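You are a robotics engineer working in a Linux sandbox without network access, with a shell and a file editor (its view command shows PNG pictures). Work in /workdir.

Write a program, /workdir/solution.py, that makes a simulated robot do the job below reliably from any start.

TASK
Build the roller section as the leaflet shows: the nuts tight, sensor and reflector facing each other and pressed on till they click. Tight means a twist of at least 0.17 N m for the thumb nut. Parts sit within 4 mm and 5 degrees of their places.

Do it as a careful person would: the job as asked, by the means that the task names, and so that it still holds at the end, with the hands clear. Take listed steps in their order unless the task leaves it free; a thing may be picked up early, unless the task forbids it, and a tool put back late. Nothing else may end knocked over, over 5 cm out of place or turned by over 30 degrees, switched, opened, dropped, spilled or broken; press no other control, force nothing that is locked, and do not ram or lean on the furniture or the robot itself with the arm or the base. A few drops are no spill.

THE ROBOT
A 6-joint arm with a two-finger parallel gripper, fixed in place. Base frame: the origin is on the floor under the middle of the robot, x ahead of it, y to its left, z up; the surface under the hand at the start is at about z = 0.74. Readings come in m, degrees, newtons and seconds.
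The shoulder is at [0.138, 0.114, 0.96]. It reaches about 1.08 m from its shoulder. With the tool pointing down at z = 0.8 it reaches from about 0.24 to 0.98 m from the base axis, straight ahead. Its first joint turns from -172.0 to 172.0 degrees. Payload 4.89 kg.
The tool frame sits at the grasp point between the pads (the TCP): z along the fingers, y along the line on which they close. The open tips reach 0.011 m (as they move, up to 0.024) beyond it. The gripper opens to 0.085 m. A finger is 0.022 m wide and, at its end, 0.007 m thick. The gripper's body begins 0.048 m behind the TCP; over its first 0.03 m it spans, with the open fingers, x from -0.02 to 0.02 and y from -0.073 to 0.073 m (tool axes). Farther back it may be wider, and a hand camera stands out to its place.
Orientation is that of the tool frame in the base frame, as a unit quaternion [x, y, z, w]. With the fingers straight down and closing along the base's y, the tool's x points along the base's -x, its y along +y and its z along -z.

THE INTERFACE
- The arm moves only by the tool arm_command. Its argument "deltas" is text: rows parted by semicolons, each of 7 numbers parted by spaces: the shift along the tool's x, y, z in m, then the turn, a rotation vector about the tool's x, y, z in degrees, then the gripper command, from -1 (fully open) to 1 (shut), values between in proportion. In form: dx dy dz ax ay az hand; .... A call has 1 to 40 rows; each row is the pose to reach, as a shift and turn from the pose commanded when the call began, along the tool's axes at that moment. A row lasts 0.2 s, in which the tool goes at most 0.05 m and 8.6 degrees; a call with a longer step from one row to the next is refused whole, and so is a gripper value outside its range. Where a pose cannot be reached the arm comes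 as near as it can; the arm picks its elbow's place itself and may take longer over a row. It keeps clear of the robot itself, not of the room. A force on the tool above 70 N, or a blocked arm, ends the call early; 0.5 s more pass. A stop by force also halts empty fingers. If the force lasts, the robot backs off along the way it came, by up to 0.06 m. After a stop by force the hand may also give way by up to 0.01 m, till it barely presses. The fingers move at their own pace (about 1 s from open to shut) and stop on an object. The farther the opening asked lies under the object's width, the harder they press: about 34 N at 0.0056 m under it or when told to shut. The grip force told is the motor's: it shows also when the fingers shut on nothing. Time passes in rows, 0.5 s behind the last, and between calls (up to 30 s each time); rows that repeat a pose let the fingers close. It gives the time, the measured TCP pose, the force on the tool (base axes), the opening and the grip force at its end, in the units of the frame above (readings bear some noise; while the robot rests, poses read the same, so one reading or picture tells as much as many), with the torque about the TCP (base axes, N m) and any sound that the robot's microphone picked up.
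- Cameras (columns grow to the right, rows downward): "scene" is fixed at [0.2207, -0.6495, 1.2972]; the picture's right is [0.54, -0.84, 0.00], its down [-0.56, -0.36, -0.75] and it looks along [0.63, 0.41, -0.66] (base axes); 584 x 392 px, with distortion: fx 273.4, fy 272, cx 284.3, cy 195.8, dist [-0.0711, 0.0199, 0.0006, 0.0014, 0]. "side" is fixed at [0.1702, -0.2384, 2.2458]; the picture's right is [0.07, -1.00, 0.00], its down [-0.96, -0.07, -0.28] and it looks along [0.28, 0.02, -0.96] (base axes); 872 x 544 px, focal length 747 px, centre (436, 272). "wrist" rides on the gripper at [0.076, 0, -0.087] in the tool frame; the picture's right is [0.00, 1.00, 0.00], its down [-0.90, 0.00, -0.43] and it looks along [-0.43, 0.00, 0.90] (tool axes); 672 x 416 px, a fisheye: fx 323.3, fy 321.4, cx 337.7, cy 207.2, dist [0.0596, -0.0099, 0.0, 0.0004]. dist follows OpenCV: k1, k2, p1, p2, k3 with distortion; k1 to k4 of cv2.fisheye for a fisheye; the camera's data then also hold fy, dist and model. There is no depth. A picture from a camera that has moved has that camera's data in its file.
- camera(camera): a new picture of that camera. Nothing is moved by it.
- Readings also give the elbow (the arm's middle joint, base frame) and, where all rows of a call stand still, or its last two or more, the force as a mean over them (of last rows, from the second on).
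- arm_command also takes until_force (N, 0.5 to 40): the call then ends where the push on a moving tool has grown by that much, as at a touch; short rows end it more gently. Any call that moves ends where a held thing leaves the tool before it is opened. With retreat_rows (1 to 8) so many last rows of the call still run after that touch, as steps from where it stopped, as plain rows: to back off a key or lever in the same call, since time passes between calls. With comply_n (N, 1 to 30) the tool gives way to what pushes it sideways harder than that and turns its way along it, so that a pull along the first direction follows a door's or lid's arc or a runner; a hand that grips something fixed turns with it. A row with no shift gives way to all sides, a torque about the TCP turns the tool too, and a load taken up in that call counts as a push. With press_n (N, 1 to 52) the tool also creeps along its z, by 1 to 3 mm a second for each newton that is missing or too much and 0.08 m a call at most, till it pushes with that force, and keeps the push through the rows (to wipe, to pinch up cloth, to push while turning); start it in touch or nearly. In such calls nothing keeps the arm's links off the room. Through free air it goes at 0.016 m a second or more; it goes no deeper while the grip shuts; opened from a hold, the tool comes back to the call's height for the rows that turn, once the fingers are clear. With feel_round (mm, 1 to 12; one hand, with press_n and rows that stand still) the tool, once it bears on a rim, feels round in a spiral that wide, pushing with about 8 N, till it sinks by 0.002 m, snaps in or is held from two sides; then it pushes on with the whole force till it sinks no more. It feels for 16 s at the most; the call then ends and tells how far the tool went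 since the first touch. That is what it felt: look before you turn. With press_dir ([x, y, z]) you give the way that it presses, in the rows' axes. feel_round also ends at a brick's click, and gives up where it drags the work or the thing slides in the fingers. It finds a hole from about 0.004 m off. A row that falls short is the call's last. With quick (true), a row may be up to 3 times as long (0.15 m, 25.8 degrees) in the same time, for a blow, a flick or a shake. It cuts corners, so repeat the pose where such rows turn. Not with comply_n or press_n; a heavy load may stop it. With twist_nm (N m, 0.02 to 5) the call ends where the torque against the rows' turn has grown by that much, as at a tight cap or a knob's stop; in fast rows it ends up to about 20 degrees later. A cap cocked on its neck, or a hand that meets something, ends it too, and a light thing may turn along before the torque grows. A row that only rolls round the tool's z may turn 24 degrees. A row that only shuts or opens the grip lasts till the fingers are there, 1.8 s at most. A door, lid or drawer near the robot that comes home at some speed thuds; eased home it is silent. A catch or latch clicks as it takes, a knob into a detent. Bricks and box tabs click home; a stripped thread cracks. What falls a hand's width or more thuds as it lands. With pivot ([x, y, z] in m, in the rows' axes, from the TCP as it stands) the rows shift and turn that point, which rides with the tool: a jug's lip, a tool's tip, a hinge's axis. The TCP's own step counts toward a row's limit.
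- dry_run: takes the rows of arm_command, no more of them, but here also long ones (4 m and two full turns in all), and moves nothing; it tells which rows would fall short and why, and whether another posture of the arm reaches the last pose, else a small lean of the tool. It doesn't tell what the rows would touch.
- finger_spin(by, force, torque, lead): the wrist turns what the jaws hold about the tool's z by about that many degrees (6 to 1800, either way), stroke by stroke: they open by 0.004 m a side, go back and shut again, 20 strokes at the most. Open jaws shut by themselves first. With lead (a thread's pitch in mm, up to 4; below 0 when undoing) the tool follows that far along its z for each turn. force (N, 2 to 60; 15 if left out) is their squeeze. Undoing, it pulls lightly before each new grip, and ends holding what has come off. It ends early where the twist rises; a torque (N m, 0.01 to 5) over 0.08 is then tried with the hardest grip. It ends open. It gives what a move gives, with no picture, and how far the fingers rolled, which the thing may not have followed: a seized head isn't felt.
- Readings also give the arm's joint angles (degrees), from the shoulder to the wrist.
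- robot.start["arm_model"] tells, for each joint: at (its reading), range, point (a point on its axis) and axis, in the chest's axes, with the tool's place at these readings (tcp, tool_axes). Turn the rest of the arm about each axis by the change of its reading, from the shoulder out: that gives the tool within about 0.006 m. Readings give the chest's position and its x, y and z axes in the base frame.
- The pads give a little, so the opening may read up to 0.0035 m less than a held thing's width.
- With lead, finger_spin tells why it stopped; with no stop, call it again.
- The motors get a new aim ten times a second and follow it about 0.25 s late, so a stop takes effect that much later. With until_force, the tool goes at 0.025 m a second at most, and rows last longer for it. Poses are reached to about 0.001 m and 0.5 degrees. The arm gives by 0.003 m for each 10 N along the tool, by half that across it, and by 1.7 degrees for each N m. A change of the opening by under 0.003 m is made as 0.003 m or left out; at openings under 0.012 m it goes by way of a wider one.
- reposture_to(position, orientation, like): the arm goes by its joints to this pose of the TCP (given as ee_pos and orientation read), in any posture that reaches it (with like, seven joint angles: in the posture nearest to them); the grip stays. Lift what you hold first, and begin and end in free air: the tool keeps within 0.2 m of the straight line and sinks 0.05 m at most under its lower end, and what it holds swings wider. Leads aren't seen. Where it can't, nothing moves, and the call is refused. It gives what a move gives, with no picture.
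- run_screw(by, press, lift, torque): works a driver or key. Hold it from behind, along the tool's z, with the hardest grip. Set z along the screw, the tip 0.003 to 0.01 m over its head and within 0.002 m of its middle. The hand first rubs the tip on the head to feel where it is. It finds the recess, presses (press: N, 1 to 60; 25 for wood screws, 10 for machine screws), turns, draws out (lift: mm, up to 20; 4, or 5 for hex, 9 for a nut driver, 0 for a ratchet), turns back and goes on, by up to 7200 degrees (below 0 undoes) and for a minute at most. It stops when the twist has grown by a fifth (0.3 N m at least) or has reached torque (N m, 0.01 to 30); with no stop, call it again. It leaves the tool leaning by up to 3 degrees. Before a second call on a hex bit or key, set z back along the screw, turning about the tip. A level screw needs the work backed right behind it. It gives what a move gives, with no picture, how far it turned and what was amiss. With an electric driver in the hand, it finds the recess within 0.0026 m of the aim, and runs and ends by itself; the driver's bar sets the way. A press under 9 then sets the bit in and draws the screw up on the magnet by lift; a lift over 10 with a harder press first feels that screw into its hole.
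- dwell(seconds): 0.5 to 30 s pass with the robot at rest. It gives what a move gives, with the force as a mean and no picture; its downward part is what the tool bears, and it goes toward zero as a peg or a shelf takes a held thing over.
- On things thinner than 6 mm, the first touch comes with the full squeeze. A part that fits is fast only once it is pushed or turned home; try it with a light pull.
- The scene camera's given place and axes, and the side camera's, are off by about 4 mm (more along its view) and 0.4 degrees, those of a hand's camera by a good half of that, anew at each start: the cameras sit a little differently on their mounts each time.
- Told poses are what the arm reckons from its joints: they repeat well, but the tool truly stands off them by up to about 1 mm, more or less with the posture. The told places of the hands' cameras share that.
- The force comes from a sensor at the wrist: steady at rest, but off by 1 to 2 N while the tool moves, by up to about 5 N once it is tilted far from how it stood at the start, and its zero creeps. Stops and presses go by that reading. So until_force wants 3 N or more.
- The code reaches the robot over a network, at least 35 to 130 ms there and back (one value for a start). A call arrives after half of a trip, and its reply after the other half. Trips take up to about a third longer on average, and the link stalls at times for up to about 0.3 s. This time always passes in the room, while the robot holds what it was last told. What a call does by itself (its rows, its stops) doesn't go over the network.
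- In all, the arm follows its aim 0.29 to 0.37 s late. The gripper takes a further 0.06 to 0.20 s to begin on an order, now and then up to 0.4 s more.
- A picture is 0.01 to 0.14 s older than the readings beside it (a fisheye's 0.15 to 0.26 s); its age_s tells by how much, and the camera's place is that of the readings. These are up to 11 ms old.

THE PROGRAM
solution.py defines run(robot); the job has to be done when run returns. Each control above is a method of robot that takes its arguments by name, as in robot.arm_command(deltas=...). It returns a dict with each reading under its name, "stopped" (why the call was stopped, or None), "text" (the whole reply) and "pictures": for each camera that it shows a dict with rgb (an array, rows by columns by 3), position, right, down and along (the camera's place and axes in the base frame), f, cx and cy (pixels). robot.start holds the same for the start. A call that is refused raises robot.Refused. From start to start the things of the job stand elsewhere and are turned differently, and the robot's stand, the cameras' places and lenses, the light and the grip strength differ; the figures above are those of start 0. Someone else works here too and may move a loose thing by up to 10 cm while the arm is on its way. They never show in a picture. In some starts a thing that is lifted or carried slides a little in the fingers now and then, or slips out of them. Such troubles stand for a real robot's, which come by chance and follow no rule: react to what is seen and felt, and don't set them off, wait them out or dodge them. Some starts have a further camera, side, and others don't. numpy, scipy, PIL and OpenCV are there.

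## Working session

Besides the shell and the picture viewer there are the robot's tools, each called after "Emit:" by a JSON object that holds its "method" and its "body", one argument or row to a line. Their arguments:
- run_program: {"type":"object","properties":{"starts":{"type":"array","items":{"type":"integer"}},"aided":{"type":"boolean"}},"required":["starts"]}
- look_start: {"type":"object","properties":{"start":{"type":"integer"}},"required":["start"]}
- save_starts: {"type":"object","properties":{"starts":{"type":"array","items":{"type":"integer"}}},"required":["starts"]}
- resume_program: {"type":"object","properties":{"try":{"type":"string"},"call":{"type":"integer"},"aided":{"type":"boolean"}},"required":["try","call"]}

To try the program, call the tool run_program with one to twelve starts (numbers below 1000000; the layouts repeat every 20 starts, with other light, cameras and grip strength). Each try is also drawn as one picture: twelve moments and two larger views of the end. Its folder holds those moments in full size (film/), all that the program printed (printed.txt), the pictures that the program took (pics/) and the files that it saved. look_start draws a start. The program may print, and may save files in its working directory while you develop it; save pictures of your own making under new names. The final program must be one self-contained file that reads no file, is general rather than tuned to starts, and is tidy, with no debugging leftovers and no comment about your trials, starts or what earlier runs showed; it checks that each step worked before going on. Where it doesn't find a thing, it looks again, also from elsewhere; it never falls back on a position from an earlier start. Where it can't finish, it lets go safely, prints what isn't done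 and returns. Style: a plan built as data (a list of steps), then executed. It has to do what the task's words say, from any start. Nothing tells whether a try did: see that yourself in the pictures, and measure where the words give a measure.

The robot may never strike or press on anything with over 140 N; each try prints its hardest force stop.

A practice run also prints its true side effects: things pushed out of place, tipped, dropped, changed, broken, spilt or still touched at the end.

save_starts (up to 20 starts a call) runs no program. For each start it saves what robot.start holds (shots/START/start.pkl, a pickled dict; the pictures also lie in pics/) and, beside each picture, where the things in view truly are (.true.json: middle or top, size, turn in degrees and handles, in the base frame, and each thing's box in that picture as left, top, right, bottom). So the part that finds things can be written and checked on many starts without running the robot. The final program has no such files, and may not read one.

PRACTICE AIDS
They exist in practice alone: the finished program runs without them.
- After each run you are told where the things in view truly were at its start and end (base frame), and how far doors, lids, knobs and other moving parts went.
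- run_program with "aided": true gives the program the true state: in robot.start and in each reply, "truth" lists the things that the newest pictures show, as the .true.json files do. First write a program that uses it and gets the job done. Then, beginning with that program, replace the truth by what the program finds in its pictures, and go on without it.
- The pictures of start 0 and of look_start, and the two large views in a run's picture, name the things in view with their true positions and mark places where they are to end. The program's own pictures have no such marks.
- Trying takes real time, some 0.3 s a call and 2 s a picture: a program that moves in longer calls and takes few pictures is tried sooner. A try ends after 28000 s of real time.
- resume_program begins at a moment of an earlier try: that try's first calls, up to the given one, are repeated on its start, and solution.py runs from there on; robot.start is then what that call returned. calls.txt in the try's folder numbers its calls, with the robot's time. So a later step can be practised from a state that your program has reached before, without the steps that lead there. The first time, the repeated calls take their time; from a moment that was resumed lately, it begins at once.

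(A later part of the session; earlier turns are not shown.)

```bash
cd /workdir; cat src/i_worker.py
```

```text
# ---------------------------------------------------------------- looking, carrying, picking up

# Where the camera goes to see the whole bench: x, y and the tool's lean.
OVERVIEWS = (((0.62, 0.22, -14), (0.62, -0.08, -14), (0.44, -0.40, -18), (0.60, -0.45, -10), (0.66, -0.42, 10),
              (0.66, -0.08, 8)),
             ((0.70, 0.25, 5), (0.46, 0.15, -20), (0.44, -0.15, -20), (0.42, -0.55, -15), (0.58, -0.52, 10),
              (0.72, -0.25, 5)))
OVERVIEW_HEIGHT = 0.45


def eye_pose(eye, yaw, lean):
    return hand_pose(eye, yaw, lean) @ shift(*-CAMERA)


def around(point, radius):
    return point[:2] + np.array([[-radius], [radius]])


def inside(point, area):
    return bool(((point[:2] >= area[0]) & (point[:2] <= area[1])).all())


class Worker:
    """The arm, its camera and what is known of the bench."""

    def __init__(self, robot, kit):
        self.robot, self.kit = robot, kit
        self.arm = Arm(robot)
        self.scene = Scene(self.arm.kinematics)
        self.stations = itertools.cycle(OVERVIEWS)
        self.mount, self.bench_colour = np.eye(4), None
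        self.rack = self.part = self.grip = self.held = self.site = None
        self.slack = FULL_OPENING

    def look(self):
        picture = self.robot.camera(camera='wrist')['pictures']['wrist']
        view = View(picture, self.arm.opening, self.mount, self.bench_colour)
        self.bench_colour = view.bench_colour
        keep_state(self)  # dev
        return view

    def travel(self, goal):
        arm, scene = self.arm, self.scene
        if self.part:
            load = apply(self.held, self.part.kind.shape.hull)
            waypoints, pace = scene.low_route(arm.pose, goal, arm.opening, load), dict(step=0.025, swing=5.0)
        else:
            waypoints, pace = scene.route(arm.pose, goal, arm.opening), {}
        if waypoints is None:
            raise Setback('there is no free way for the hand')
        if not arm.move(*waypoints, **pace):
            raise Setback('the arm was stopped on its way')

    def look_from(self, poses):
        """Views from those of the poses that the arm gets to."""
        views = []
        for pose in poses:
            if self.scene.admits(pose, FULL_OPENING, 0.02) and self.scene.route(self.arm.pose, pose, FULL_OPENING):
                self.travel(pose)
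                views.append(self.look())
        return views

    def overview(self):
        return self.look_from(eye_pose((x, y, self.scene.level + OVERVIEW_HEIGHT), 0.4 * heading((x, y)), lean)
                              for x, y, lean in next(self.stations))

    def look_round(self, point, yaws, height, aside=0.3):
        """Views of a point from several sides, leaning towards the robot where that is too far."""
        poses = []
        for yaw in yaws:
            tries = (flat(point, heading(point)) @ turn(Y, -lean) @ turn(Z, yaw)
                     @ eye_pose((-aside * height, 0, height), 0, 0) for lean in (0, 15, -15, 30, 40))
            poses += itertools.islice((pose for pose in tries if self.scene.admits(pose, FULL_OPENING, 0.02)), 1)
        return self.look_from(poses)

    def search(self, what, finder, views):
        """What the finder makes of these views, or else of new ones from other places, which then replace them."""
        for again in (False, True, True):
            if again:
                views[:] = self.overview()
            found = finder(views)
            if found:
                return found[0]
        raise Setback('the %s cannot be found' % what)

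    def frames_in(self, views):
        sightings = find(THE_FRAME, views, self.scene.area, self.scene.level, 2)
        trace('frames', [(s.pose[:2, 3], s.likeness, s.support) for s in sightings])  # dev
        return [sighting.pose for sighting in sightings if sighting.support > 0.3]

    def survey(self):
        """Finds the frame, calibrates the camera on it, and finds everything else."""
        scene = self.scene
        self.arm.set_opening(FULL_OPENING)
        views = self.overview()
        scene.area = find_bench(views, scene.level)
        scene.frame = self.search('frame', self.frames_in, views)
        leaflet = self.search('leaflet', lambda seen: [s.pose for s in find_leaflet(seen, scene.area, scene.level)
                                                       if s.support > 0.3], views)
        scene.fixtures = [(LEAFLET, leaflet)]
        close = self.look_round(scene.frame[:3, 3], (30, 110, -130, -50), 0.31, 0.16)
        if len(close) < 2:
            raise Setback('the frame cannot be seen from close by')
        rough = fit(FRAME, scene.frame, close, outline=0.01).pose
        rough = flat((*rough[:2, 3], scene.level), heading(rough[:, 0]))
        mount, scene.frame = calibrate(close + best_views(views, FRAME, rough, 3), rough, self.mount)
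        trace('mount', untwist(mount) * 1e3, 'frame', scene.frame[:3, 3], heading(scene.frame[:, 0]), [fit(FRAME, scene.frame, [view], search=0).support for view in close])  # dev
        if min(fit(FRAME, scene.frame, [view], search=0).support for view in close) < 0.4:
            raise Setback('the frame is no longer where it was')
        self.mount, self.site = mount, scene.frame[:3, 3]
        for view in views:
            view.pose = view.told @ mount
        rack = self.search('rack', lambda seen: [s.pose for s in find_rack(seen, scene.area, scene.level)
                                                 if s.likeness > 0.88], views)
        scene.fixtures.append((RACK, rack))
        self.rack = [rack @ shift(x * MM, 0, RACK_LEVEL * MM) for x in SLOTS]
        brake = max(self.rack, key=lambda seat: likeness(BRAKE_ROLLER, seat, best_views(views, ROLLER, seat)))
        scene.loose = [Part(BRAKE_ROLLER if seat is brake else STEEL_ROLLER, seat) for seat in self.rack]
        for kind in dict.fromkeys(self.kit):
            if self.missing(kind):
                self.adopt(kind, find(kind, views, scene.area, scene.level, self.missing(kind) + 2, scene.obstacles()))

    def missing(self, kind):
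        """How many parts of a kind are neither on the frame nor at a known place."""
        known = [part.kind for part in self.scene.loose] + [fitted for fitted, _ in self.scene.fitted]
        return self.kit.count(kind) - known.count(kind)

    def adopt(self, kind, sightings):
        """Takes the best sightings that have room to be true for the missing parts of a kind."""
        trace('sightings', kind.name, [(middle_of(kind.shape, s.pose), round(s.pose[2, 2], 1), round(s.likeness, 2), round(s.support, 2), round(s.firmness, 2)) for s in ranked(sightings)[:self.missing(kind) + 1]])  # dev
        for seen in ranked(sightings):
            if self.missing(kind) and seen.sure and self.scene.has_room(kind.shape, seen.pose):
                self.scene.loose.append(Part(kind, seen.pose))

    def leads(self, kind, views, area, near, count):
        """Sightings of a kind: on the bench in one area, on other things in another, and in empty slots."""
        scene, things = self.scene, self.scene.obstacles()
        sightings = find(kind, views, area, scene.level, count, things)
        fallen = find_fallen(kind, views, near, scene.level, count, things)
        sightings += [polish(kind, seen, views, things) for seen in fallen[:3]]
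        slots = self.rack + [scene.frame @ shift(x * MM, 0, AXLE_LEVEL * MM) for x in SLOTS]
        sightings += [judge(kind, slot, views, things) for slot in slots
                      if kind.shape is ROLLER and inside(slot[:3, 3], area) and scene.has_room(ROLLER, slot)]
        return ranked(seen for seen in sightings if seen.likeness > 0.4 and scene.has_room(kind.shape, seen.pose))

    def take_stock(self):
        """Sees what is still where it was, and looks closely at whatever could be a missing part."""
        scene = self.scene
        views = self.look_round(np.r_[self.site[:2], scene.level], (-100, 0, 100), 0.28) + self.overview()
        seen = fit(FRAME, scene.frame, best_views(views, FRAME, scene.frame), hidden_by=scene.assembly())
        trace('frame again', seen.support)  # dev
        if seen.support < 0.4:
            scene.frame = self.search('frame', self.frames_in, views)
        sightings = [(part, judge(part.kind, part.pose, views, scene.obstacles(part))) for part in scene.loose]
        trace('kept', [(p.kind.name, s.likeness, s.support, s.firmness) for p, s in sightings if not (s.sure and gap(s.pose, p.pose)[0] < 0.004)])  # dev
        scene.loose = [part for part, seen in sightings if seen.sure and gap(seen.pose, part.pose)[0] < 0.004]
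        for kind in [kind for kind in dict.fromkeys(self.kit) if self.missing(kind)]:
            visited, count = [], self.missing(kind) + 2
            leads = self.leads(kind, views, scene.area, around(self.site, 0.25), count)
            trace('leads', kind.name, [(middle_of(kind.shape, s.pose), round(s.pose[2, 2], 1), round(s.likeness, 2), round(s.support, 2), round(s.firmness, 2)) for s in leads[:4]])  # dev
            for point in (middle_of(kind.shape, lead.pose) for lead in leads):
                if self.missing(kind) and len(visited) < count and not any(inside(point, area) for area in visited):
                    visited.append(around(point, 0.02))
                    close = self.look_round(point, (-100, 0, 100), 0.2)
                    self.adopt(kind, self.leads(kind, close + views, visited[-1], visited[-1], 2))

    def locate(self, part):
        """Measures a loose part from close by."""
        view, others = self.look(), self.scene.obstacles(part)
        seen = judge(part.kind, part.pose, [view], others)
        trace('judged', part.kind.name, (middle_of(part.kind.shape, seen.pose) - part.middle) * 1e3, seen.likeness, seen.support, seen.firmness)  # dev
        if part.kind.shape is not ROLLER:
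            found = find(part.kind, [view], around(part.middle, 0.02), self.scene.level, 1, others)
            if found and found[0].merit > seen.merit + 0.1:
                seen = found[0]
                trace('found', (middle_of(part.kind.shape, seen.pose) - part.middle) * 1e3, seen.pose[2, :3], seen.likeness, seen.support)  # dev
        sketch('locate', view, [(part.kind.shape, seen.pose)])  # dev
        if seen.support < 0.35 or seen.likeness < 0.6:
            self.scene.loose.remove(part)
            raise Setback('the %s is no longer where it was' % part.kind.name)
        part.pose = seen.pose

    def approach(self, part, seats):
        """Brings the open hand over a part; gives the next move on the part's way to one of the seats."""
        self.arm.jaws, self.site = -1.0, part.middle
        for _ in range(4):
            transfer, expected = self.scene.transfer(part, seats), part.pose
            if transfer is None:
                raise Setback('the hand cannot get at the %s' % part.kind.name)
            self.travel(transfer.grip.pose @ shift(z=-HOVER))
            self.locate(part)
            distance, angle = gap(expected, part.pose)
            if distance < 0.004 and angle < 4:
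                transfer.grip.pose = part.pose @ inverse(expected) @ transfer.grip.pose
                return transfer
        raise Setback('the %s looks different each time' % part.kind.name)

    def straddle(self, part, pose, opening):
        """Lowers the open fingers round a part and sees that it is still there."""
        arm, self.slack = self.arm, opening
        arm.set_opening(opening)
        above = pose @ shift(z=-0.035)
        arm.move(above)
        arm.settle(above, 0.4 * MM, 0.4)
        if not arm.feel(pose[:3, 3] - arm.pose[:3, 3], 8):
            raise Setback('a finger met something beside the %s' % part.kind.name)
        view = self.look()
        others = [thing for thing in self.scene.obstacles() if gap(thing[1], part.pose)[0] > 0.01]
        seen = judge(part.kind, part.pose, [view], others)
        trace('between', part.kind.name, (middle_of(part.kind.shape, seen.pose) - part.middle) * 1e3, gap(seen.pose, part.pose)[1], seen.likeness, seen.support, seen.firmness)  # dev
        sketch('between', view, [(part.kind.shape, seen.pose)])  # dev
        if seen.likeness < 0.55 or seen.firmness < 0.15 or gap(seen.pose, part.pose)[0] > 0.004:
            raise Setback('the %s has been moved' % part.kind.name)

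    def pick(self, part, grip):
        arm = self.arm
        trace('grip', part.kind.name, math.degrees(math.acos(min(1, -grip.pose[2, 2]))), grip.roll, grip.width, grip.pose[:3, 3])  # dev
        self.scene.loose.remove(part)
        self.grip, self.held = grip, grip.held
        self.straddle(part, grip.pose, grip.opening)
        arm.set_opening(0)
        trace('shut', arm.opening)  # dev
        if not -0.0035 < arm.opening - grip.width < (0.009 if grip.roll else 0.003):
            raise Setback('the fingers did not shut squarely on the %s' % part.kind.name)
        self.part, arm.holding = part, grip.width
        if not arm.move(raised(arm.pose, LIFT), step=0.005, until_force=9):
            self.part, arm.holding = None, 0.0
            raise Setback('the %s does not come free' % part.kind.name)

    def measure_held(self, view):
        """Finds how the part sits in the fingers; tells whether that could be made out."""
        shape, pads = self.part.kind.shape, self.arm.pose @ shift(z=tip_reach(self.arm.opening) - 0.008)
        expected = inverse(pads) @ self.arm.pose @ self.held
        result = still = fit(shape, pads @ expected, [view], HELD_STILL, pads, search=0)
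        if still.support < 0.68 or still.firmness < 0.55:
            slides = [shift(x * MM, 0, z * MM) @ turn(Y, tilt) @ expected
                      for x, z, tilt in itertools.product((-6, 0, 6), (-4, 4), (-18, -10, -5, 0, 5, 10, 18))]
            trials = [fit(shape, pads @ slide, [view], HELD_SLID, pads, search=0.004) for slide in slides]

            def worth(trial):
                distance, angle = gap(pads @ expected, trial.pose)
                return trial.support + trial.firmness - 0.1 * (trial is not still) - 8 * distance - 0.01 * angle

            result = max([still] + trials, key=worth)
        trace('held', self.part.kind.name, *[x for r in (still, result) for x in (untwist(inverse(pads) @ r.pose @ inverse(expected)) * 1e3, r.support, r.firmness)], '' if result is still else 'SLID')  # dev
        self.held = inverse(self.arm.pose) @ result.pose
        true_held(self, pads, expected)  # dev
        sketch('held', view, [(shape, result.pose)])  # dev
        return result.support > 0.35

    def measure_frame(self, view, hidden_by=()):
        """Measures the frame near the hand; tells whether it still stands where it stood."""
        scene = self.scene
        pivot = shift(*self.arm.pose[:2, 3], scene.level + RAIL_TOP * MM)
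        result = fit(FRAME, scene.frame, [view], FRAME_PLAY, pivot, [*scene.assembly(), *hidden_by])
        trace('frame', untwist(inverse(pivot) @ result.pose @ inverse(scene.frame) @ pivot) * 1e3, result.support, result.firmness)  # dev
        if result.support > 0.4:
            scene.frame = result.pose
        return result.support > 0.4

    def release(self):
        """Opens the fingers and draws them back."""
        self.part, self.site = None, self.arm.pose[:3, 3]
        self.arm.set_opening(self.slack)
        self.arm.move(self.arm.pose @ shift(z=-0.05), step=0.01)

    def put_down(self, spot):
        """Lowers the held part to that pose until it touches, and lets go."""
        part, arm = self.part, self.arm

        def above():
            poses = [raised(spot @ inverse(held), 0.03) for held in (self.held, self.grip.held)]
            return poses[0] if arm.kinematics.reaches(poses[0]) and poses[0][2, 2] < -0.45 else poses[1]

        self.travel(above())
        self.measure_held(self.look())
        arm.move(above(), step=0.01)
        arm.feel(-0.04 * Z, 4)
        trace('put down', (arm.pose - spot @ inverse(self.held))[:3, 3] * 1e3)  # dev
        self.release()
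        part.pose = spot
        self.scene.loose.append(part)

    def fetch(self, kind, seats):
        """Ends with a part of that kind in the hand; gives the seat that it can go on as it is held."""
        parts = [part for part in self.scene.loose if part.kind is kind]
        if not parts:
            raise Setback('there is no %s in sight' % kind.name)
        goal = apply(self.scene.frame, seats[0][:3, 3])
        parts.sort(key=lambda part: np.linalg.norm(part.middle - goal) - 20 * part.middle[2])
        part = next((part for part in parts if self.scene.transfer(part, seats)), parts[0])
        for _ in range(6):
            transfer = self.approach(part, seats)
            self.pick(part, transfer.grip)
            if transfer.seat is not None:
                return transfer.seat
            self.put_down(transfer.spot)
        raise Setback('the %s cannot be gripped as it has to be' % kind.name)

    def free_hand(self):
        """Puts a held part back where it came from, and lifts the open hand clear of everything."""
        arm = self.arm
        if self.part:
            self.site = arm.pose[:3, 3]
        if arm.holding and arm.move(raised(arm.pose, 0.02), step=0.005, until_force=6):
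            self.put_down(self.part.pose)
        elif 0.002 < arm.opening < 0.07:
            self.release()
        self.part = None
        heights = [height for height in (0.02, 0.04, 0.06) if arm.kinematics.reaches(raised(arm.pose, height))]
        arm.move(raised(arm.pose, max(heights, default=0.0)), step=0.02)
        arm.set_opening(FULL_OPENING)
```

```bash
cd /workdir; cat src/j_job.py; cat src/c_parts.py
```

```text
# ---------------------------------------------------------------- the job

RETRIES = 6
THREAD = 6          # mm that a nut travels from its thread's start until it is tight
PITCH = 0.8         # mm
TIGHT = 0.25        # N m, with a margin over what counts as tight


@dataclass
class Way:
    """How a kind of part goes onto its seat, in mm and degrees."""
    hover: float        # the height over the seat from which the camera checks part and frame
    entry: float        # the height at which it is lined up, just clear of what takes it
    within: float       # how closely it is lined up
    degrees: float
    takes: object       # what makes it stay once it touches, and tells whether it does
    yaws: tuple = (0,)  # the turns about the upright under which the part is the same


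@dataclass
class Step:
    name: str
    action: object
    kind: Kind
    seat: np.ndarray
    way: Way = None


def rests(arm, part, height):
    """A part that is only laid in has to come nearly all the way down."""
    return height < 6.5 * MM


def catches(arm, part, height):
    """A nut is given a first turn and has to hold against a light pull; if not, it is felt onto its stud."""
    def holds():
        axis = shift(*apply(arm.pose, part[:3, 3]))
        arm.move(axis @ turn(Z, -40) @ inverse(axis) @ arm.pose)
        return not arm.feel(0.004 * Z, 5)

    if holds():
        return True
    arm.send([arm.pose] * 2, press_n=8, feel_round=4)
    arm.send([arm.pose] * 4, press_n=1)
    return holds()


def clicks(arm, part, height):
    """A post is pressed on until it clicks; if it doesn't, it is felt onto its peg and pressed harder."""
    arm.sounds = ''
    for rows, options in ((12, dict(press_n=22)), (2, dict(press_n=26, feel_round=3)), (12, dict(press_n=32))):
        if 'snap' not in arm.sounds:
            arm.send([arm.pose] * rows, **options)
    trace('pressed', arm.force, arm.sounds)  # dev
    arm.send([arm.pose] * 8, press_n=2)
    return 'snap' in arm.sounds


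def sits(worker, kind, seat, views):
    """The sighting of a part on that seat of the frame, if the views show it there."""
    scene = worker.scene
    place = scene.frame @ seat
    others = [thing for thing in scene.obstacles() if thing[0] is FRAME or gap(thing[1], place)[0] > 0.01]
    seen = judge(kind, place, views, others, spread=ON_SEAT)
    trace('seated', kind.name, untwist(inverse(place) @ seen.pose) * 1e3, seen.likeness, seen.support, seen.firmness)  # dev
    sketch('seated', best_views(views, kind.shape, place)[0], [(kind.shape, seen.pose)])  # dev
    distance, angle = gap(place, seen.pose)
    if seen.support > 0.4 and seen.firmness > 0.25 and seen.likeness > 0.55 and distance < 3 * MM and angle < 3:
        return seen
    return None


def confirm(worker, kind, seat):
    """Sees whether a part sits on its seat: from where the hand is, or else from other sides."""
    scene = worker.scene
    view = worker.look()
    worker.measure_frame(view, [(kind.shape, scene.frame @ seat)])
    if not sits(worker, kind, seat, [view]):
        worker.free_hand()
        views = worker.look_round(apply(scene.frame, seat[:3, 3]), (-80, 0, 80), 0.21)
        if not sits(worker, kind, seat, views + [view]):
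            return False
    scene.fitted = [entry for entry in scene.fitted if gap(entry[1], seat)[0] > 0.01] + [(kind, seat)]
    return True


def place(worker, step):
    """Fetches a part, lowers it onto its seat until it stays there, lets go and checks it."""
    arm, scene, way = worker.arm, worker.scene, step.way
    seat = worker.fetch(step.kind, [step.seat @ turn(Z, yaw) for yaw in way.yaws])
    for _ in range(3):
        worker.travel(raised(scene.frame @ seat @ inverse(worker.held), way.hover * MM))
        view = worker.look()
        if not worker.measure_held(view):
            raise Setback('the %s cannot be made out in the fingers' % step.kind.name)
        if not worker.measure_frame(view, [(step.kind.shape, arm.pose @ worker.held)]):
            raise Setback('the frame is no longer where it was')
        home = scene.frame @ seat @ inverse(worker.held)
        entry = raised(home, way.entry * MM)
        if not (arm.kinematics.reaches(home, 0.5) and scene.admits(entry, arm.opening, 0.0)):
            raise Setback('the %s has slid too far in the fingers' % step.kind.name)
        arm.move(entry, step=0.01)
        arm.settle(entry, way.within * MM, way.degrees, worker.held[:3, 3])
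        arm.feel(-(way.entry + 4) * MM * Z, 5)
        trace('touch', step.kind.name, (arm.pose - home)[:3, 3] * 1e3)  # dev
        if way.takes(arm, worker.held, arm.pose[2, 3] - home[2, 3]) or not arm.feel(way.entry * MM * Z, 7):
            break
        trace('NOT TAKEN')  # dev
    else:
        raise Setback('the %s does not go onto its seat' % step.kind.name)
    worker.release()
    if not confirm(worker, step.kind, step.seat):
        raise Setback('the %s does not sit in its place' % step.kind.name)


def tighten(worker, step):
    """Grips a nut that is on its stud and spins it down until the twist rises."""
    arm, scene = worker.arm, worker.scene
    tool = next(scene.spinning_grips(apply(scene.frame, step.seat[:3, 3]), arm.pose), None)
    if tool is None:
        raise Setback('the hand cannot get at the nut')
    worker.travel(raised(tool, 0.04))
    view = worker.look()
    worker.measure_frame(view)
    seen = ranked(judge(THUMB_NUT, scene.frame @ raised(step.seat, share * THREAD * MM), [view], spread=ON_STUD)
                  for share in (1, 0.5, 0))[0]
    trace('on stud', (seen.pose - scene.frame @ step.seat)[:3, 3] * 1e3, seen.likeness, seen.support)  # dev
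    tool[:3, 3] = seen.pose[:3, 3] + (tip_reach(0.025) + 3.5 * MM) * Z
    worker.straddle(Part(THUMB_NUT, seen.pose), tool, 0.04)
    for _ in range(4):
        reply = arm.take(worker.robot.finger_spin(by=1800, force=15, torque=TIGHT, lead=PITCH))
        trace('rolled', reply['fingers rolled'])  # dev
        tight = 'rose to the torque' in str(reply['stopped'])
        if reply['stopped']:
            break
    worker.release()
    if not tight or not confirm(worker, THUMB_NUT, step.seat):
        raise Setback('the nut is not tight yet')


def make_plan():
    rolling = Way(hover=30, entry=17, within=0.5, degrees=0.25, takes=rests, yaws=(0, 180))
    guiding = Way(hover=30, entry=19, within=0.3, degrees=0.1, takes=rests)
    threading = Way(hover=34, entry=7, within=0.3, degrees=1, takes=catches, yaws=tuple(range(0, 360, 30)))
    pressing = Way(hover=45, entry=17, within=0.3, degrees=0.3, takes=clicks)

    def at(x, y, z):
        return shift(x * MM, y * MM, z * MM)

    plan = [Step('brake roller', place, BRAKE_ROLLER, at(BRAKE_SLOT, 0, AXLE_LEVEL), rolling)]
    for n, x in enumerate([x for x in SLOTS if x != BRAKE_SLOT], 1):
        plan.append(Step('steel roller %d' % n, place, STEEL_ROLLER, at(x, 0, AXLE_LEVEL), rolling))
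    for n, yaw in enumerate((0, 180), 1):
        plan.append(Step('side guide %d' % n, place, SIDE_GUIDE, turn(Z, yaw) @ at(0, 93, RAIL_TOP), guiding))
    for n, (x, y) in enumerate(STUDS, 1):
        plan.append(Step('thumb nut %d' % n, place, THUMB_NUT, at(x, y, RAIL_TOP + FLANGE + THREAD), threading))
        plan.append(Step('tightening nut %d' % n, tighten, THUMB_NUT, at(x, y, RAIL_TOP + FLANGE)))
    plan.append(Step('sensor', place, BEAM_SENSOR, at(0, PEG_Y, BAR_TOP), pressing))
    plan.append(Step('reflector', place, THE_REFLECTOR, at(0, -PEG_Y, BAR_TOP), pressing))
    return plan


def mend(worker, step):
    """Takes a step up again after a setback, unless its part has come to sit in its place after all."""
    worker.free_hand()
    at_seat = np.linalg.norm((worker.site - apply(worker.scene.frame, step.seat[:3, 3]))[:2]) < 0.1
    if not (step.action is place and at_seat and worker.missing(step.kind) and confirm(worker, step.kind, step.seat)):
        worker.take_stock()
        step.action(worker, step)


def persist(worker, name, first, again=None):
    """Does a thing, and after each setback tries again; tells whether it got done."""
    for action in [first] + [again or first] * RETRIES:
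        trace('STEP', name)  # dev
        try:
            action()
            return True
        except (Setback, worker.robot.Refused) as setback:
            trace('SETBACK', setback)  # dev
            print('%s: %s' % (name, setback))
    return False


def carry_out(worker, step):
    return persist(worker, step.name, lambda: step.action(worker, step), lambda: mend(worker, step))


def run(robot):
    plan = make_plan()
    worker = Worker(robot, [step.kind for step in plan if step.action is place])
    if persist(worker, 'survey', worker.survey):
        while plan and carry_out(worker, plan[0]):
            plan.pop(0)
    persist(worker, 'clearing the hand', worker.free_hand)
    print('Not done: ' + ', '.join(step.name for step in plan) if plan else 'The roller section is built.')


# ---------------------------------------------------------------- the kit (mm, in each part's own axes)
# The frame's x runs along its rails, its y towards the yellow peg, its z up from the bench.

SLOTS = (-100, -50, 0, 50, 100)
BRAKE_SLOT = 50
STUDS = [(x, y) for y in (-93, 93) for x in (-130, 130)]
RAIL_TOP, STUD_TOP, AXLE_LEVEL, BAR_TOP, PEG_TOP, PEG_Y = 47, 61.5, 39, 12, 25.5, 124
FLANGE, RACK_LEVEL = 6, 24
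ROLLER_STEPS = ((15, 77.6), (14.95, 81), (4.1, 96.3))


def frame_shape():
    solids = [box(-17.8, 17.8, -139.7, 139.7, 1, BAR_TOP), box(-147.7, -112, -103, 103, 1, BAR_TOP),
              box(112, 147.7, -103, 103, 1, BAR_TOP), box(-5.8, 5.8, PEG_Y - 5.8, PEG_Y + 5.8, BAR_TOP, PEG_TOP),
              box(-10.8, 10.8, -PEG_Y - 2.8, -PEG_Y + 2.8, BAR_TOP, PEG_TOP)]
    cuts = [-147.7] + [x + half for x in SLOTS for half in (-4.5, 4.5)] + [147.7]
    for y0, y1 in ((-103, -83), (83, 103)):
        solids.append(box(cuts[0], cuts[-1], y0, y1, BAR_TOP, 35))
        for a, b in zip(cuts[::2], cuts[1::2]):
            first, last = a + (1.6 if a > cuts[0] else 0), b - (1.6 if b < cuts[-1] else 0)
            solids.append(prism([(35, a), (43.5, a), (RAIL_TOP, first), (RAIL_TOP, last), (43.5, b), (35, b)],
                                1, y0, y1))
    return Shape(solids, [(2, stud, 2.3, RAIL_TOP, STUD_TOP) for stud in STUDS], spacing=3)


def rack_shape(rollers):
    cuts = [-122.5] + [x + half for x in SLOTS for half in (-6, 6)] + [122.5]
    solids = [box(-115, 115, -85, 85, 0, 4)]
    for y0, y1 in ((-97, -85), (85, 97)):
        solids += [box(cuts[0], cuts[-1], y0, y1, 0, 20)]
        solids += [box(a, b, y0, y1, 20, 26) for a, b in zip(cuts[::2], cuts[1::2])]
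    rods = [(1, (RACK_LEVEL, x), radius, -half, half) for x in rollers for radius, half in ROLLER_STEPS]
    return Shape(solids, rods, spacing=3)


FRAME = frame_shape()
RACK, FULL_RACK = rack_shape(()), rack_shape(SLOTS)
LEAFLET = Shape([prism([(-96, 0), (96, 0), (40, 265)], 0, -210, 210)], spacing=6)
LEAFLET_FOOT = Shape([box(-210, 210, -96, -66, 0, 1)])
ROLLER = Shape(rods=[(1, (0, 0), radius, -half, half) for radius, half in ROLLER_STEPS])
GUIDE = Shape([box(-145, 145, -10, 10, 0.4, FLANGE),
               prism([(FLANGE, -94.7), (30.1, -80), (30.1, 80), (FLANGE, 94.7)], 1, -10, -4.9)],
              holes=[(2, (x, 0), 3.6, FLANGE) for x in (-130, 130)])
NUT = Shape(rods=[(2, (0, 0), 12.5, 5.1, 15.7), (2, (0, 0), 7.5, 0.2, 5.1)],
            holes=[(2, (0, 0), 2.9, level) for level in (0.2, 15.7)], spacing=1)
SENSOR = Shape([box(-16.8, 16.8, -13.6, 13.6, 0, 20), box(-8.9, 8.9, -8.9, 8.9, 20, 58.5),
                box(-14.4, 14.4, -11.3, 11.1, 58.5, 89.8)], [(1, (73.4, 0), 9.7, -13.5, -11.3)], spacing=1.2)
REFLECTOR = Shape([box(-17.8, 17.8, -13.7, 13.7, 0, 19.3), box(-8.8, 8.8, -5.1, 5.1, 19.3, 56.6),
                   box(-19.6, 19.6, -5.2, 5, 56.6, 91.7), box(-17.2, 17.2, 5, 6.3, 58.8, 89.6)], spacing=1.2)


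@dataclass
class Site:
    """Where a part can be gripped: a point and a line across it (its own axes), with sizes in mm.

    The finger tips go past the point by depth, but stay over the bench by floor. The camera
    should be on the side that outlook points to, where it sees an end of the part.
    """
    point: tuple
    across: np.ndarray
    width: float
    depth: float
    cost: float = 0.0
    floor: float = 2.0
    rolls: tuple = (0,)
    outlook: tuple = (0, 0, 0)


@dataclass(eq=False)
class Kind:
    """A kind of thing: its drawing, its colour, the ways it can rest and the faces that tell them apart.

    Turns are those about the upright that leave its footprint much the same when it stands.
    """
    name: str
    shape: Shape
    colour: str
    rests: tuple = (np.eye(4),)
    yaw_step: float = 3.0
    turns: tuple = (0, 180)
    marks: tuple = ()
    sites: tuple = ()

    def resting(self, rest):
        """Its pose when it rests that way with its middle over the origin."""
        corners = apply(rest, self.shape.corners)
        middle = (corners.min(0) + corners.max(0)) / 2
        return shift(-middle[0], -middle[1], -corners[:, 2].min()) @ rest


def post_kind(name, shape, colour, face, tilts, head, foot, neck):
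    """Sensor and reflector: a head on a foot. Tilts tell how it lies on its faces and on its sides."""
    rests = (np.eye(4), turn(X, tilts[0]), turn(X, -tilts[1]),
             turn(X, tilts[2]) @ turn(Z, 90), turn(X, tilts[2]) @ turn(Z, -90))
    marks = tuple(((0, side * head[1] / 2, 74), side * Y, colour, side != face) for side in (1, -1))
    sites = (Site((0, 0, 70), X, head[0], 9), Site((0, 0.75 * face, 70), Y, head[1], 9, 12),
             Site((0, 0, 10), X, foot[0], 9, 20), Site((0, 0, 10), Y, foot[1], 9, 20),
             Site((0, 0, 10), Z, 19.6, -neck, 30))
    return Kind(name, shape, colour, rests, 10.0, (0, 90, 180, 270), marks, sites)


THE_FRAME = Kind('frame', FRAME, 'grey',
                 marks=tuple(((0, side * PEG_Y, PEG_TOP), Z, 'yellow', side > 0) for side in (1, -1)))
THE_RACK = Kind('rack', FULL_RACK, 'solid')
THE_LEAFLET = Kind('leaflet', LEAFLET, 'solid')
ROLLER_SITES = tuple(Site((0, y, 0), X, width, depth, abs(y) + 12 - depth, outlook=y * Y) for y, width, depth in
                     [(y, 30, depth) for y in (0, -25, 25, -50, 50) for depth in (12, 5)] + [(-94, 8, 5), (94, 8, 5)])
BRAKE_ROLLER = Kind('brake roller', ROLLER, 'green', turns=(0,), sites=ROLLER_SITES)
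STEEL_ROLLER = Kind('steel roller', ROLLER, 'steel', turns=(0,), sites=ROLLER_SITES)
SIDE_GUIDE = Kind('side guide', GUIDE, 'blue', (np.eye(4), turn(X, 90)), 2.0,
                  sites=tuple(Site((x, -7.5, 20), Y, 5, 10.5, abs(abs(x) - 45) / 2, 8, (0, 15, -15, 28, -28), x * X)
                              for x in (-45, 45, -60, 60, -25, 25, 0)))
NUT_SITES = (*(Site((0, 0, 10), turn(Z, yaw)[:3, 0], 25, depth, 8 * (7.5 - depth))
               for yaw in range(0, 180, 15) for depth in (7.5, 5.5, 3)), Site((0, 0, 8), Z, 15.5, 7.5, 30))
THUMB_NUT = Kind('thumb nut', NUT, 'dark', (np.eye(4), turn(X, 90), turn(X, 180)), 15.0, (0,), sites=NUT_SITES)
BEAM_SENSOR = post_kind('sensor', SENSOR, 'yellow', -1, (90, 91.4, 91.9), (30, 25.6), (34, 28), 13.5)
THE_REFLECTOR = post_kind('reflector', REFLECTOR, 'red', 1, (96.5, 96, 88), (39.5, 11.4), (36, 28), 11.5)
```

```bash
cd /workdir; cat src/a_geometry.py src/b_shapes.py src/g_arm.py
```

```text
"""Builds the roller section: rollers, side guides, thumb nuts, beam sensor and reflector.

Everything is found with the wrist camera, by fitting the parts' drawings to the edges in its
pictures. The job is a list of steps (make_plan), each of which checks its own result.
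"""
import copy
import functools
import itertools
import math
from dataclasses import dataclass, field

import cv2
import numpy as np
from scipy.spatial.transform import Rotation

MM = 1e-3
X, Y, Z = np.eye(3)


# ---------------------------------------------------------------- poses (4 x 4, metres, degrees)

def shift(x=0.0, y=0.0, z=0.0):
    pose = np.eye(4)
    pose[:3, 3] = x, y, z
    return pose


def turn(axis, degrees):
    pose = np.eye(4)
    pose[:3, :3] = cv2.Rodrigues(np.asarray(axis, float) * math.radians(degrees))[0]
    return pose


def twist(step):
    """The pose for a shift (step[:3]) and a rotation vector in radians (step[3:])."""
    pose = shift(*step[:3])
    pose[:3, :3] = cv2.Rodrigues(np.array(step[3:6], float))[0]
    return pose


def untwist(pose):
    return np.r_[pose[:3, 3], Rotation.from_matrix(pose[:3, :3]).as_rotvec()]


def inverse(pose):
    result = np.eye(4)
    result[:3, :3] = pose[:3, :3].T
    result[:3, 3] = -pose[:3, :3].T @ pose[:3, 3]
    return result


def apply(pose, points):
    return np.asarray(points, float) @ pose[:3, :3].T + pose[:3, 3]


def flat(point, yaw=0.0):
    return shift(*point) @ turn(Z, yaw)


def raised(pose, height):
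    return shift(z=height) @ pose


def heading(vector):
    return math.degrees(math.atan2(vector[1], vector[0]))


def wrap(degrees, period=360.0):
    return (degrees + period / 2) % period - period / 2


def gap(a, b):
    """Distance and angle between two poses."""
    step = untwist(inverse(a) @ b)
    return np.linalg.norm(step[:3]), math.degrees(np.linalg.norm(step[3:]))


def unit(vectors):
    return vectors / (np.linalg.norm(vectors, axis=-1, keepdims=True) + 1e-12)


def hand_pose(point, yaw=0.0, lean=0.0):
    """Fingers down at point, the camera behind them as seen along yaw, the tips leaning forward."""
    return flat(point, yaw) @ turn(Y, 180.0 - lean)


# ---------------------------------------------------------------- shapes

def prism(outline, axis, low, high):
    """A convex solid: an anticlockwise outline (mm) drawn out along an axis, as planes and edges."""
    u, v = (axis + 1) % 3, (axis + 2) % 3
    ends = np.zeros((2, len(outline), 3))
    ends[:, :, [u, v]] = outline
    ends[0, :, axis], ends[1, :, axis] = low, high
    ends *= MM
    along = np.eye(3)[axis]
    normals = np.vstack([unit(np.cross(np.roll(ends[0], -1, 0) - ends[0], along)), -along, along])
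    offsets = (normals * np.vstack([ends[0], ends[0, 0], ends[1, 0]])).sum(1)
    edges = [(end[i - 1], end[i]) for end in ends for i in range(len(outline))] + list(zip(*ends))
    return normals, offsets, edges


def box(x0, x1, y0, y1, z0, z1):
    return prism([(x0, y0), (x1, y0), (x1, y1), (x0, y1)], 2, z0, z1)


def disc(radius, centre=(0, 0), corners=16):
    angles = np.arange(corners) * 2 * math.pi / corners
    return np.c_[np.cos(angles), np.sin(angles)] * radius + centre


class Shape:
    """A part's drawing: solids that hide things, and points along the edges that pictures show."""

    def __init__(self, solids=(), rods=(), holes=(), spacing=2.0):
        """Rods are (axis, centre, radius, low, high), holes (axis, centre, radius, level), in mm."""
        self.rods = rods
        self.axis = None if solids else np.eye(3)[rods[0][0]]
        self.spacing = spacing * MM
        bodies = list(solids) + [prism(disc(r, c, 12), axis, low, high) for axis, c, r, low, high in rods]
        most = max(len(body[1]) for body in bodies)
        self.normals = np.array([np.resize(body[0], (most, 3)) for body in bodies])
        self.offsets = np.array([np.resize(body[1], most) for body in bodies])
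        corners = [np.reshape(body[2], (-1, 3)) for body in bodies]
        self.corners = np.unique(np.vstack(corners), axis=0)
        self.low, self.high = np.array([c.min(0) for c in corners]), np.array([c.max(0) for c in corners])
        self.hull = np.vstack([self.corners] + [self._line(a, b, 0.008)[0] for body in bodies for a, b in body[2]])
        pieces = [self._creases(a, b) for solid in solids for a, b in solid[2]]
        rims = [(axis, c, r, level) for axis, c, r, low, high in rods for level in (low, high)]
        pieces += [self._rim(*rim) for rim in rims + list(holes)]
        self.points, self.tangents = (np.vstack(column) for column in zip(*pieces))

    def _line(self, a, b, spacing=None):
        count = max(1, int(np.linalg.norm(b - a) / (spacing or self.spacing)))
        points = a + (np.arange(count)[:, None] + 0.5) / count * (b - a)
        return points, np.tile(unit(b - a), (count, 1))

    def _creases(self, a, b):
        """The part of a solid's edge that is still an edge once the solids are joined."""
        points, tangents = self._line(a, b)
        across = np.linalg.svd(tangents[:1])[2][1:]
        ring = disc(0.1 * MM, corners=24) @ cv2.Rodrigues(0.07 * Z)[0][:2, :2] @ across
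        filled = self.holds((points[:, None] + ring).reshape(-1, 3)).reshape(len(points), -1).sum(1)
        keep = (abs(filled - 12) > 2) & (filled < 22)
        return points[keep], tangents[keep]

    def _rim(self, axis, centre, radius, level):
        u, v = (axis + 1) % 3, (axis + 2) % 3
        circle = disc(1.0, corners=max(20, int(2 * math.pi * radius * MM / self.spacing)))
        points, tangents = np.zeros((2, len(circle), 3))
        points[:, [u, v]], points[:, axis] = circle * radius + centre, level
        tangents[:, [v, u]] = circle * (1, -1)
        return points * MM, tangents

    def holds(self, points, margin=0.0):
        near = (points[:, None] > self.low - margin) & (points[:, None] < self.high + margin)
        which, solid = np.nonzero(near.all(2))
        depth = (self.normals[solid] * points[which, None]).sum(2) - self.offsets[solid]
        return np.bincount(which, depth.max(1, initial=-1) < margin, len(points)) > 0

    def depths(self, points, eye, margin=0.0):
        """For each point, the share of the way from eye to it that is clear of this shape."""
        rays = points - eye + 1e-10
        enter, leave = 0.0, 1.0
        for k in range(3):
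            first = np.outer(1 / rays[:, k], self.low[:, k] - margin - eye[k])
            second = np.outer(1 / rays[:, k], self.high[:, k] + margin - eye[k])
            enter = np.maximum(enter, np.minimum(first, second))
            leave = np.minimum(leave, np.maximum(first, second))
        which, solid = np.nonzero(enter < leave)
        slope = np.einsum('nfk,nk->nf', self.normals[solid], rays[which]) + 1e-14
        crossing = (self.offsets + margin - self.normals @ eye)[solid] / slope
        enter = np.where(slope < 0, crossing, 0.0).max(1, initial=0.0)
        leave = np.where(slope > 0, crossing, 1.0).min(1, initial=1.0)
        depths = np.ones(len(points))
        np.minimum.at(depths, which[enter < leave], enter[enter < leave])
        return depths

    def edges(self, eye):
        """Points and directions of the edges and outlines that can be seen from eye."""
        pieces = [(self.points, self.tangents)]
        for axis, centre, radius, low, high in self.rods:
            u, v = (axis + 1) % 3, (axis + 2) % 3
            towards = eye[[u, v]] / MM - centre
            if np.linalg.norm(towards) > 1.2 * radius:
                spread = math.acos(radius / np.linalg.norm(towards))
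                for angle in math.atan2(towards[1], towards[0]) + np.array([-spread, spread]):
                    ends = np.zeros((2, 3))
                    ends[:, [u, v]] = np.add(centre, [radius * math.cos(angle), radius * math.sin(angle)])
                    ends[:, axis] = low, high
                    pieces.append(self._line(*ends * MM))
        points, tangents = (np.vstack(column) for column in zip(*pieces))
        seen = self.depths(points, eye, -0.12 * MM) == 1
        return points[seen], tangents[seen]


# ---------------------------------------------------------------- the arm

FULL_OPENING = 0.085
CAMERA = np.array([0.076, 0.0, -0.087])
CAMERA_TILT = 25.4


def tip_reach(opening):
    """How far the finger tips stand beyond the TCP."""
    return 0.0572 * math.sqrt(1 - (opening / 0.1143 - 0.1) ** 2) - 0.0329


class Kinematics:
    """Joint angles and wrist places for a tool pose, in the posture that the arm starts in."""

    def __init__(self, start):
        model = start['arm_model']
        points, side = np.array(model['point']), np.array(model['axis'][1])
        self.base = points[0] + start['chest position']
        self.upper, self.fore = (np.linalg.norm(np.cross(points[b] - points[a], side)) for a, b in ((1, 3), (3, 4)))
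        self.link = abs((points[6] - points[5]) @ model['axis'][5])
        self.offset = side @ (points[6] - points[0])
        self.hand = (model['tcp'] - points[5]) @ model['tool_axes'][2]
        self.limits = np.array(model['range'])[[0, 1, 3, 4, 5, 6]]

    def solve(self, pose):
        """The six angles and the places of elbow and wrist joints, or None beyond the arm's length."""
        fingers = pose[:3, 2]
        wrist = pose[:3, 3] - self.hand * fingers - self.base
        pan = math.atan2(wrist[1], wrist[0]) - math.asin(min(1.0, self.offset / math.hypot(*wrist[:2])))
        out, side = np.array([math.cos(pan), math.sin(pan), 0]), np.array([-math.sin(pan), math.cos(pan), 0])
        across = unit(np.cross(side, fingers))
        second = wrist + self.link * across
        ahead, up = second @ out, second[2]
        cosine = (ahead ** 2 + up ** 2 - self.upper ** 2 - self.fore ** 2) / (2 * self.upper * self.fore)
        if abs(cosine) >= 1:
            return None
        elbow = math.acos(cosine)
        shoulder = math.atan2(ahead, up) - math.atan2(self.fore * math.sin(elbow), self.upper + self.fore * cosine)
        pitch = shoulder + elbow - math.atan2(across[2], -across @ out)
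        roll = math.atan2(-across @ pose[:3, 1], across @ pose[:3, 0])
        angles = np.degrees([pan, shoulder, elbow, pitch, math.acos(side @ fingers), roll])
        joint = self.upper * (out * math.sin(shoulder) + Z * math.cos(shoulder))
        return angles, self.base + np.array([joint, second - side * self.offset, second, wrist])

    def reaches(self, pose, margin=1.0):
        """Whether the pose is well inside the joints' ranges and away from stretched postures."""
        solution = self.solve(pose)
        if solution is None:
            return False
        room = np.minimum(solution[0] - self.limits[:, 0], self.limits[:, 1] - solution[0])
        return bool((room > margin * np.array([5, 5, 16, 8, 5, 4])).all() and 22 < solution[0][4] < 158)

    def line(self, start, goal, step=0.04, swing=7.5):
        """Poses along a straight way that turns the wrist round the side on which it has room."""
        ends = []
        for pose in (start, goal):
            axis = np.cross(-Z, pose[:3, 2])
            lean = unit(axis) * math.atan2(np.linalg.norm(axis), -pose[2, 2])
            yaw = heading(-(twist(np.r_[0, 0, 0, -lean]) @ pose)[:3, 0])
            solution = self.solve(pose)
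            near = solution[0][0] - solution[0][5] if solution else ends[0][6] if ends else yaw
            ends.append(np.r_[pose[:3, 3], lean, near + wrap(yaw - near)])
        change = ends[1] - ends[0]
        angle = math.hypot(math.degrees(np.linalg.norm(change[3:6])), change[6])
        count = max(1, math.ceil(max(np.linalg.norm(change[:3]) / step, angle / swing) - 1e-6))
        values = ends[0] + np.arange(1, count + 1)[:, None] / count * change
        return [twist(v[:6]) @ hand_pose((0, 0, 0), v[6]) for v in values]


class Setback(Exception):
    """Something went wrong that another attempt may mend."""


class Arm:
    """Moves the tool to poses in the base frame and keeps the latest readings."""

    def __init__(self, robot):
        self.robot = robot
        self.kinematics = Kinematics(robot.start)
        self.jaws = -1.0
        self.holding = 0.0
        self.sounds = ''
        self.take(robot.start)

    def take(self, reply):
        self.reply = reply
        self.pose = shift(*reply['ee_pos'])
        self.pose[:3, :3] = Rotation.from_quat(reply['orientation']).as_matrix()
        self.opening = reply['opening']
        self.force = np.array(reply.get('mean force', reply['contact_force']))
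        self.sounds += str(reply.get('heard', ''))
        if self.opening < self.holding - 0.0035 or 'left the tool' in str(reply.get('stopped')):
            self.holding = 0.0
            raise Setback('the part slipped out of the fingers')
        return reply

    def send(self, poses, **options):
        """Runs one row for each pose; tells whether the arm went all the way without a stop."""
        origin = self.pose
        for first in range(0, len(poses), 40):
            batch = poses[first:first + 40]
            steps = [untwist(inverse(origin) @ pose) for pose in batch]
            rows = '; '.join(' '.join('%.5f' % v for v in (*s[:3], *np.degrees(s[3:]), self.jaws)) for s in steps)
            if self.take(self.robot.arm_command(deltas=rows, **options))['stopped']:
                return False
            origin = batch[-1]
        return gap(self.pose, origin)[0] < 0.01

    def path(self, waypoints, **pace):
        poses = [self.pose]
        for waypoint in waypoints:
            poses += self.kinematics.line(poses[-1], waypoint, **pace)
        return poses[1:]

    def move(self, *waypoints, step=0.04, swing=7.5, **options):
        poses = self.path(waypoints, step=step, swing=swing)
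        return self.send(poses + poses[-1:] * 2, **options)

    def feel(self, way, force):
        """Goes slowly by that shift; tells whether it got there without a touch."""
        count = math.ceil(np.linalg.norm(way) / 0.002)
        return self.send([shift(*way * k / count) @ self.pose for k in range(1, count + 1)], until_force=force)

    def settle(self, goal, within, degrees, point=np.zeros(3)):
        """Brings a point of the tool to its place at the goal pose, closer than the arm's own steps do.

        Those steps vary a little in size, so that each small swing out and back ends somewhere else.
        """
        for _ in range(24):
            askew = np.degrees(untwist(goal @ inverse(self.pose))[3:])
            miss = apply(goal, point) - apply(self.pose, point)
            if abs(askew[2]) > degrees or np.linalg.norm(askew[:2]) > 0.55:
                target, swing = goal, goal @ turn(Z, 1.0)
            elif np.linalg.norm(miss[:2]) > within or abs(miss[2]) > 1.2 * MM:
                target = shift(*miss) @ self.pose
                swing = shift(1.5 * MM, 1.5 * MM) @ target
            else:
                return
            self.send([swing, target, target])

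    def set_opening(self, opening):
        self.holding = 0.0
        self.jaws = float(np.clip(1 - 2 * opening / FULL_OPENING, -1, 1))
        self.send([self.pose])
```

```bash
cd /workdir; ls; ls dev; cat dev/mkres; cat dev/log.py; ls runs 2>/dev/null | tail -15
```

```text
__pycache__
dev
pics
runs
shots
solution.py
src
start0
v
base.py
col.py
core.py
drop.py
drop2.py
e1.py
e2.py
e3.py
e4.py
e5.py
e6.py
e7.py
ed.py
frame_fit.pkl
leaf.py
leaf2.py
log.py
meas.py
meas2.py
mk
mkres
mont.py
nospin.py
plot.py
src_013
st
t_find.py
t_frame.py
t_frame2.py
t_held.py
t_lead.py
t_leaf.py
t_mh.py
t_model.py
t_model2.py
t_nut.py
t_nut2.py
t_plan.py
t_roll.py
t_sens.py
t_sheet.py
t_show.py
t_steel.py
t_tr.py
t_ud.py
tools.py
tr
tt.py
#!/usr/bin/env python3
# mkres RUN CALL extra... : dev build whose Worker is restored from the newest state at or before CALL
import sys,pickle,base64,subprocess
run,call=sys.argv[1],int(sys.argv[2])
S=pickle.load(open(f'/workdir/runs/{run}/states.pkl','rb')); s=S[max(n for n in S if n<=call)]
st=pickle.load(open(f'/workdir/shots/{int(run.split("start")[1])%20}/start.pkl','rb')); st.pop('pictures',None)
try: st=pickle.load(open(f'/workdir/runs/{run}/start.pkl','rb'))
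except OSError: pass
open('/tmp/res.py','w').write('''
import base64 as _b
_S, _ST = _pickle.loads(_b.b64decode(%r))
def restored(robot, kit):
    KINDS = {k.name: k for k in list(globals().values()) if isinstance(k, Kind)}
    now, robot.start = robot.start, _ST
    w = Worker(robot, kit); w.arm.take(now); s = _S; sc = w.scene
    w.mount, w.bench_colour, sc.frame, sc.area = s['mount'], s['colour'], s['frame'], s['area']
    sc.loose = [Part(KINDS[k], p) for k, p in s['loose']]; sc.fitted = [(KINDS[k], p) for k, p in s['fitted']]
    sc.fixtures = list(zip((LEAFLET, RACK), s['fixtures']))
    w.rack = [s['fixtures'][1] @ shift(x * MM, 0, RACK_LEVEL * MM) for x in SLOTS]
    w.arm.jaws = 1.0 if now['grasp_force'] > 5 else 1 - 2 * now['opening'] / FULL_OPENING
    if s['part']:
        w.part = Part(KINDS[s['part']], s.get('origin', s['tool'] @ s['held'])); w.arm.holding = now['opening']
    if s['held'] is not None:
        w.slack = now["opening"] + 0.015; w.held = s["held"]; w.grip = Grip(s['tool'], s['held'], now['opening'], now['opening'] + 0.015, 0, 0)
    w.site = w.arm.pose[:3, 3]; _T["n"] = %d
    return w
'''%(base64.b64encode(pickle.dumps((s,st))),call))
subprocess.run(['/workdir/dev/mk','/tmp/res.py']+sys.argv[3:])


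import pickle as _pickle
np.set_printoptions(precision=4, suppress=True, linewidth=220)
_T = {'f': None, 'n': 0}
def _fmt(x):
    if isinstance(x, (list, tuple)): return "(" + " ".join(_fmt(y) for y in x) + ")"
    if isinstance(x, np.ndarray): return "[" + " ".join("%.4g" % round(y, 4 if abs(x).max() < 1.5 else 2) for y in x.ravel()) + "]"
    return "%.3g" % x if isinstance(x, (float, np.floating)) and abs(x) < 100 else str(x)
def trace(*a):
    if _T['f'] is None: _T['f'] = open('trace.txt', 'w', buffering=1)
    print('%3d' % _T['n'], *[_fmt(x) for x in a], file=_T['f'])
def sketch(name, view, items):
    sc = 2
    im = cv2.resize((255 * (view.rgb[:, :, ::-1] / 255.) ** 0.8).astype(np.uint8), None, fx=sc, fy=sc, interpolation=cv2.INTER_CUBIC)
    for k, (shape, pose) in enumerate(items):
        _, uv, _ = visible_edges(view, shape, pose, items[k + 1:])
        for u, v in uv:
            cv2.circle(im, (int(round(((u + .5) * sc - .5) * 16)), int(round(((v + .5) * sc - .5) * 16))), 12, (0, 255, 0) if k == 0 else (255, 0, 255), -1, cv2.LINE_AA, 4)
    cv2.imwrite('sk_%03d_%s.jpg' % (_T['n'], name), im)
_STATES = {}
def keep_state(w):
    sc = w.scene
    _STATES[_T['n']] = dict(k=len(_STATES), opening=w.arm.opening, tool=w.arm.pose, mount=w.mount, colour=w.bench_colour, frame=sc.frame, area=sc.area,
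        held=w.held, origin=w.part and w.part.pose, part=w.part and w.part.kind.name, loose=[(p.kind.name, p.pose) for p in sc.loose], fitted=[(k.name, s) for k, s in sc.fitted], fixtures=[p for _, p in sc.fixtures])
def true_held(w, pads, expected):
    if w.robot.truth:
        c = middle_of(w.part.kind.shape, pads @ expected)
        t = min(w.robot.truth, key=lambda t: np.linalg.norm(np.array(t['centre']) - c))
        trace('   true', t['name'], (np.array(t['centre']) - c) @ pads[:3, :3] * 1e3, 'tilt', t['tilt'], 'mine', (middle_of(w.part.kind.shape, w.arm.pose @ w.held) - c) @ pads[:3, :3] * 1e3)
class Logged:
    def __init__(self, robot):
        self._r = robot; self.start = robot.start; self.Refused = robot.Refused; self.log = []; self.truth = robot.start.get('truth')
    def __getattr__(self, name):
        f = getattr(self._r, name)
        def call(**kw):
            r = f(**kw); _T['n'] += 1
            self.log.append((_T['n'], name, kw, {k: v for k, v in r.items() if k != 'pictures'}))
            if r.get('truth'): self.truth = r['truth']
            extra = [l for l in r['text'].split('\n') if l and l.split(':')[0] not in ('time_s','ee_pos','orientation','contact_force','mean force','ft_torque','opening','grasp_force','joint angles','elbow','chest position','chest axes',"joints allow a turn about the tool's z of",'taken')]
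            opts = {k: v for k, v in kw.items() if k != 'deltas'}
            if name != 'camera' and (extra or opts):
                trace('   >', name.replace('arm_command', ''), opts, 't', r.get('time_s'), str(r.get('ee_pos')), 'F', r.get('contact_force'), 'T', r.get('ft_torque'), 'o', r.get('opening'), [e.replace(': the force on the tool changed by as much as was asked; the commanded pose now lies on the row\'s line, as far along as the tool got', ' (touch)') for e in extra])
            return r
        return call
    def save(self):
        _pickle.dump({k: v for k, v in self.start.items() if k != 'pictures'}, open('start.pkl', 'wb'))
        _pickle.dump(self.log, open('log.pkl', 'wb')); _pickle.dump(_STATES, open('states.pkl', 'wb'))

_run = run
def run(robot):
    robot = Logged(robot)
    try:
        _run(robot)
    finally:
        robot.save()
022_start45
022_start46
022_start47
023_start48
023_start49
023_start50
023_start51
023_start52
023_start53
023_start54
023_start55
023_start56
023_start57
023_start58
023_start59
```

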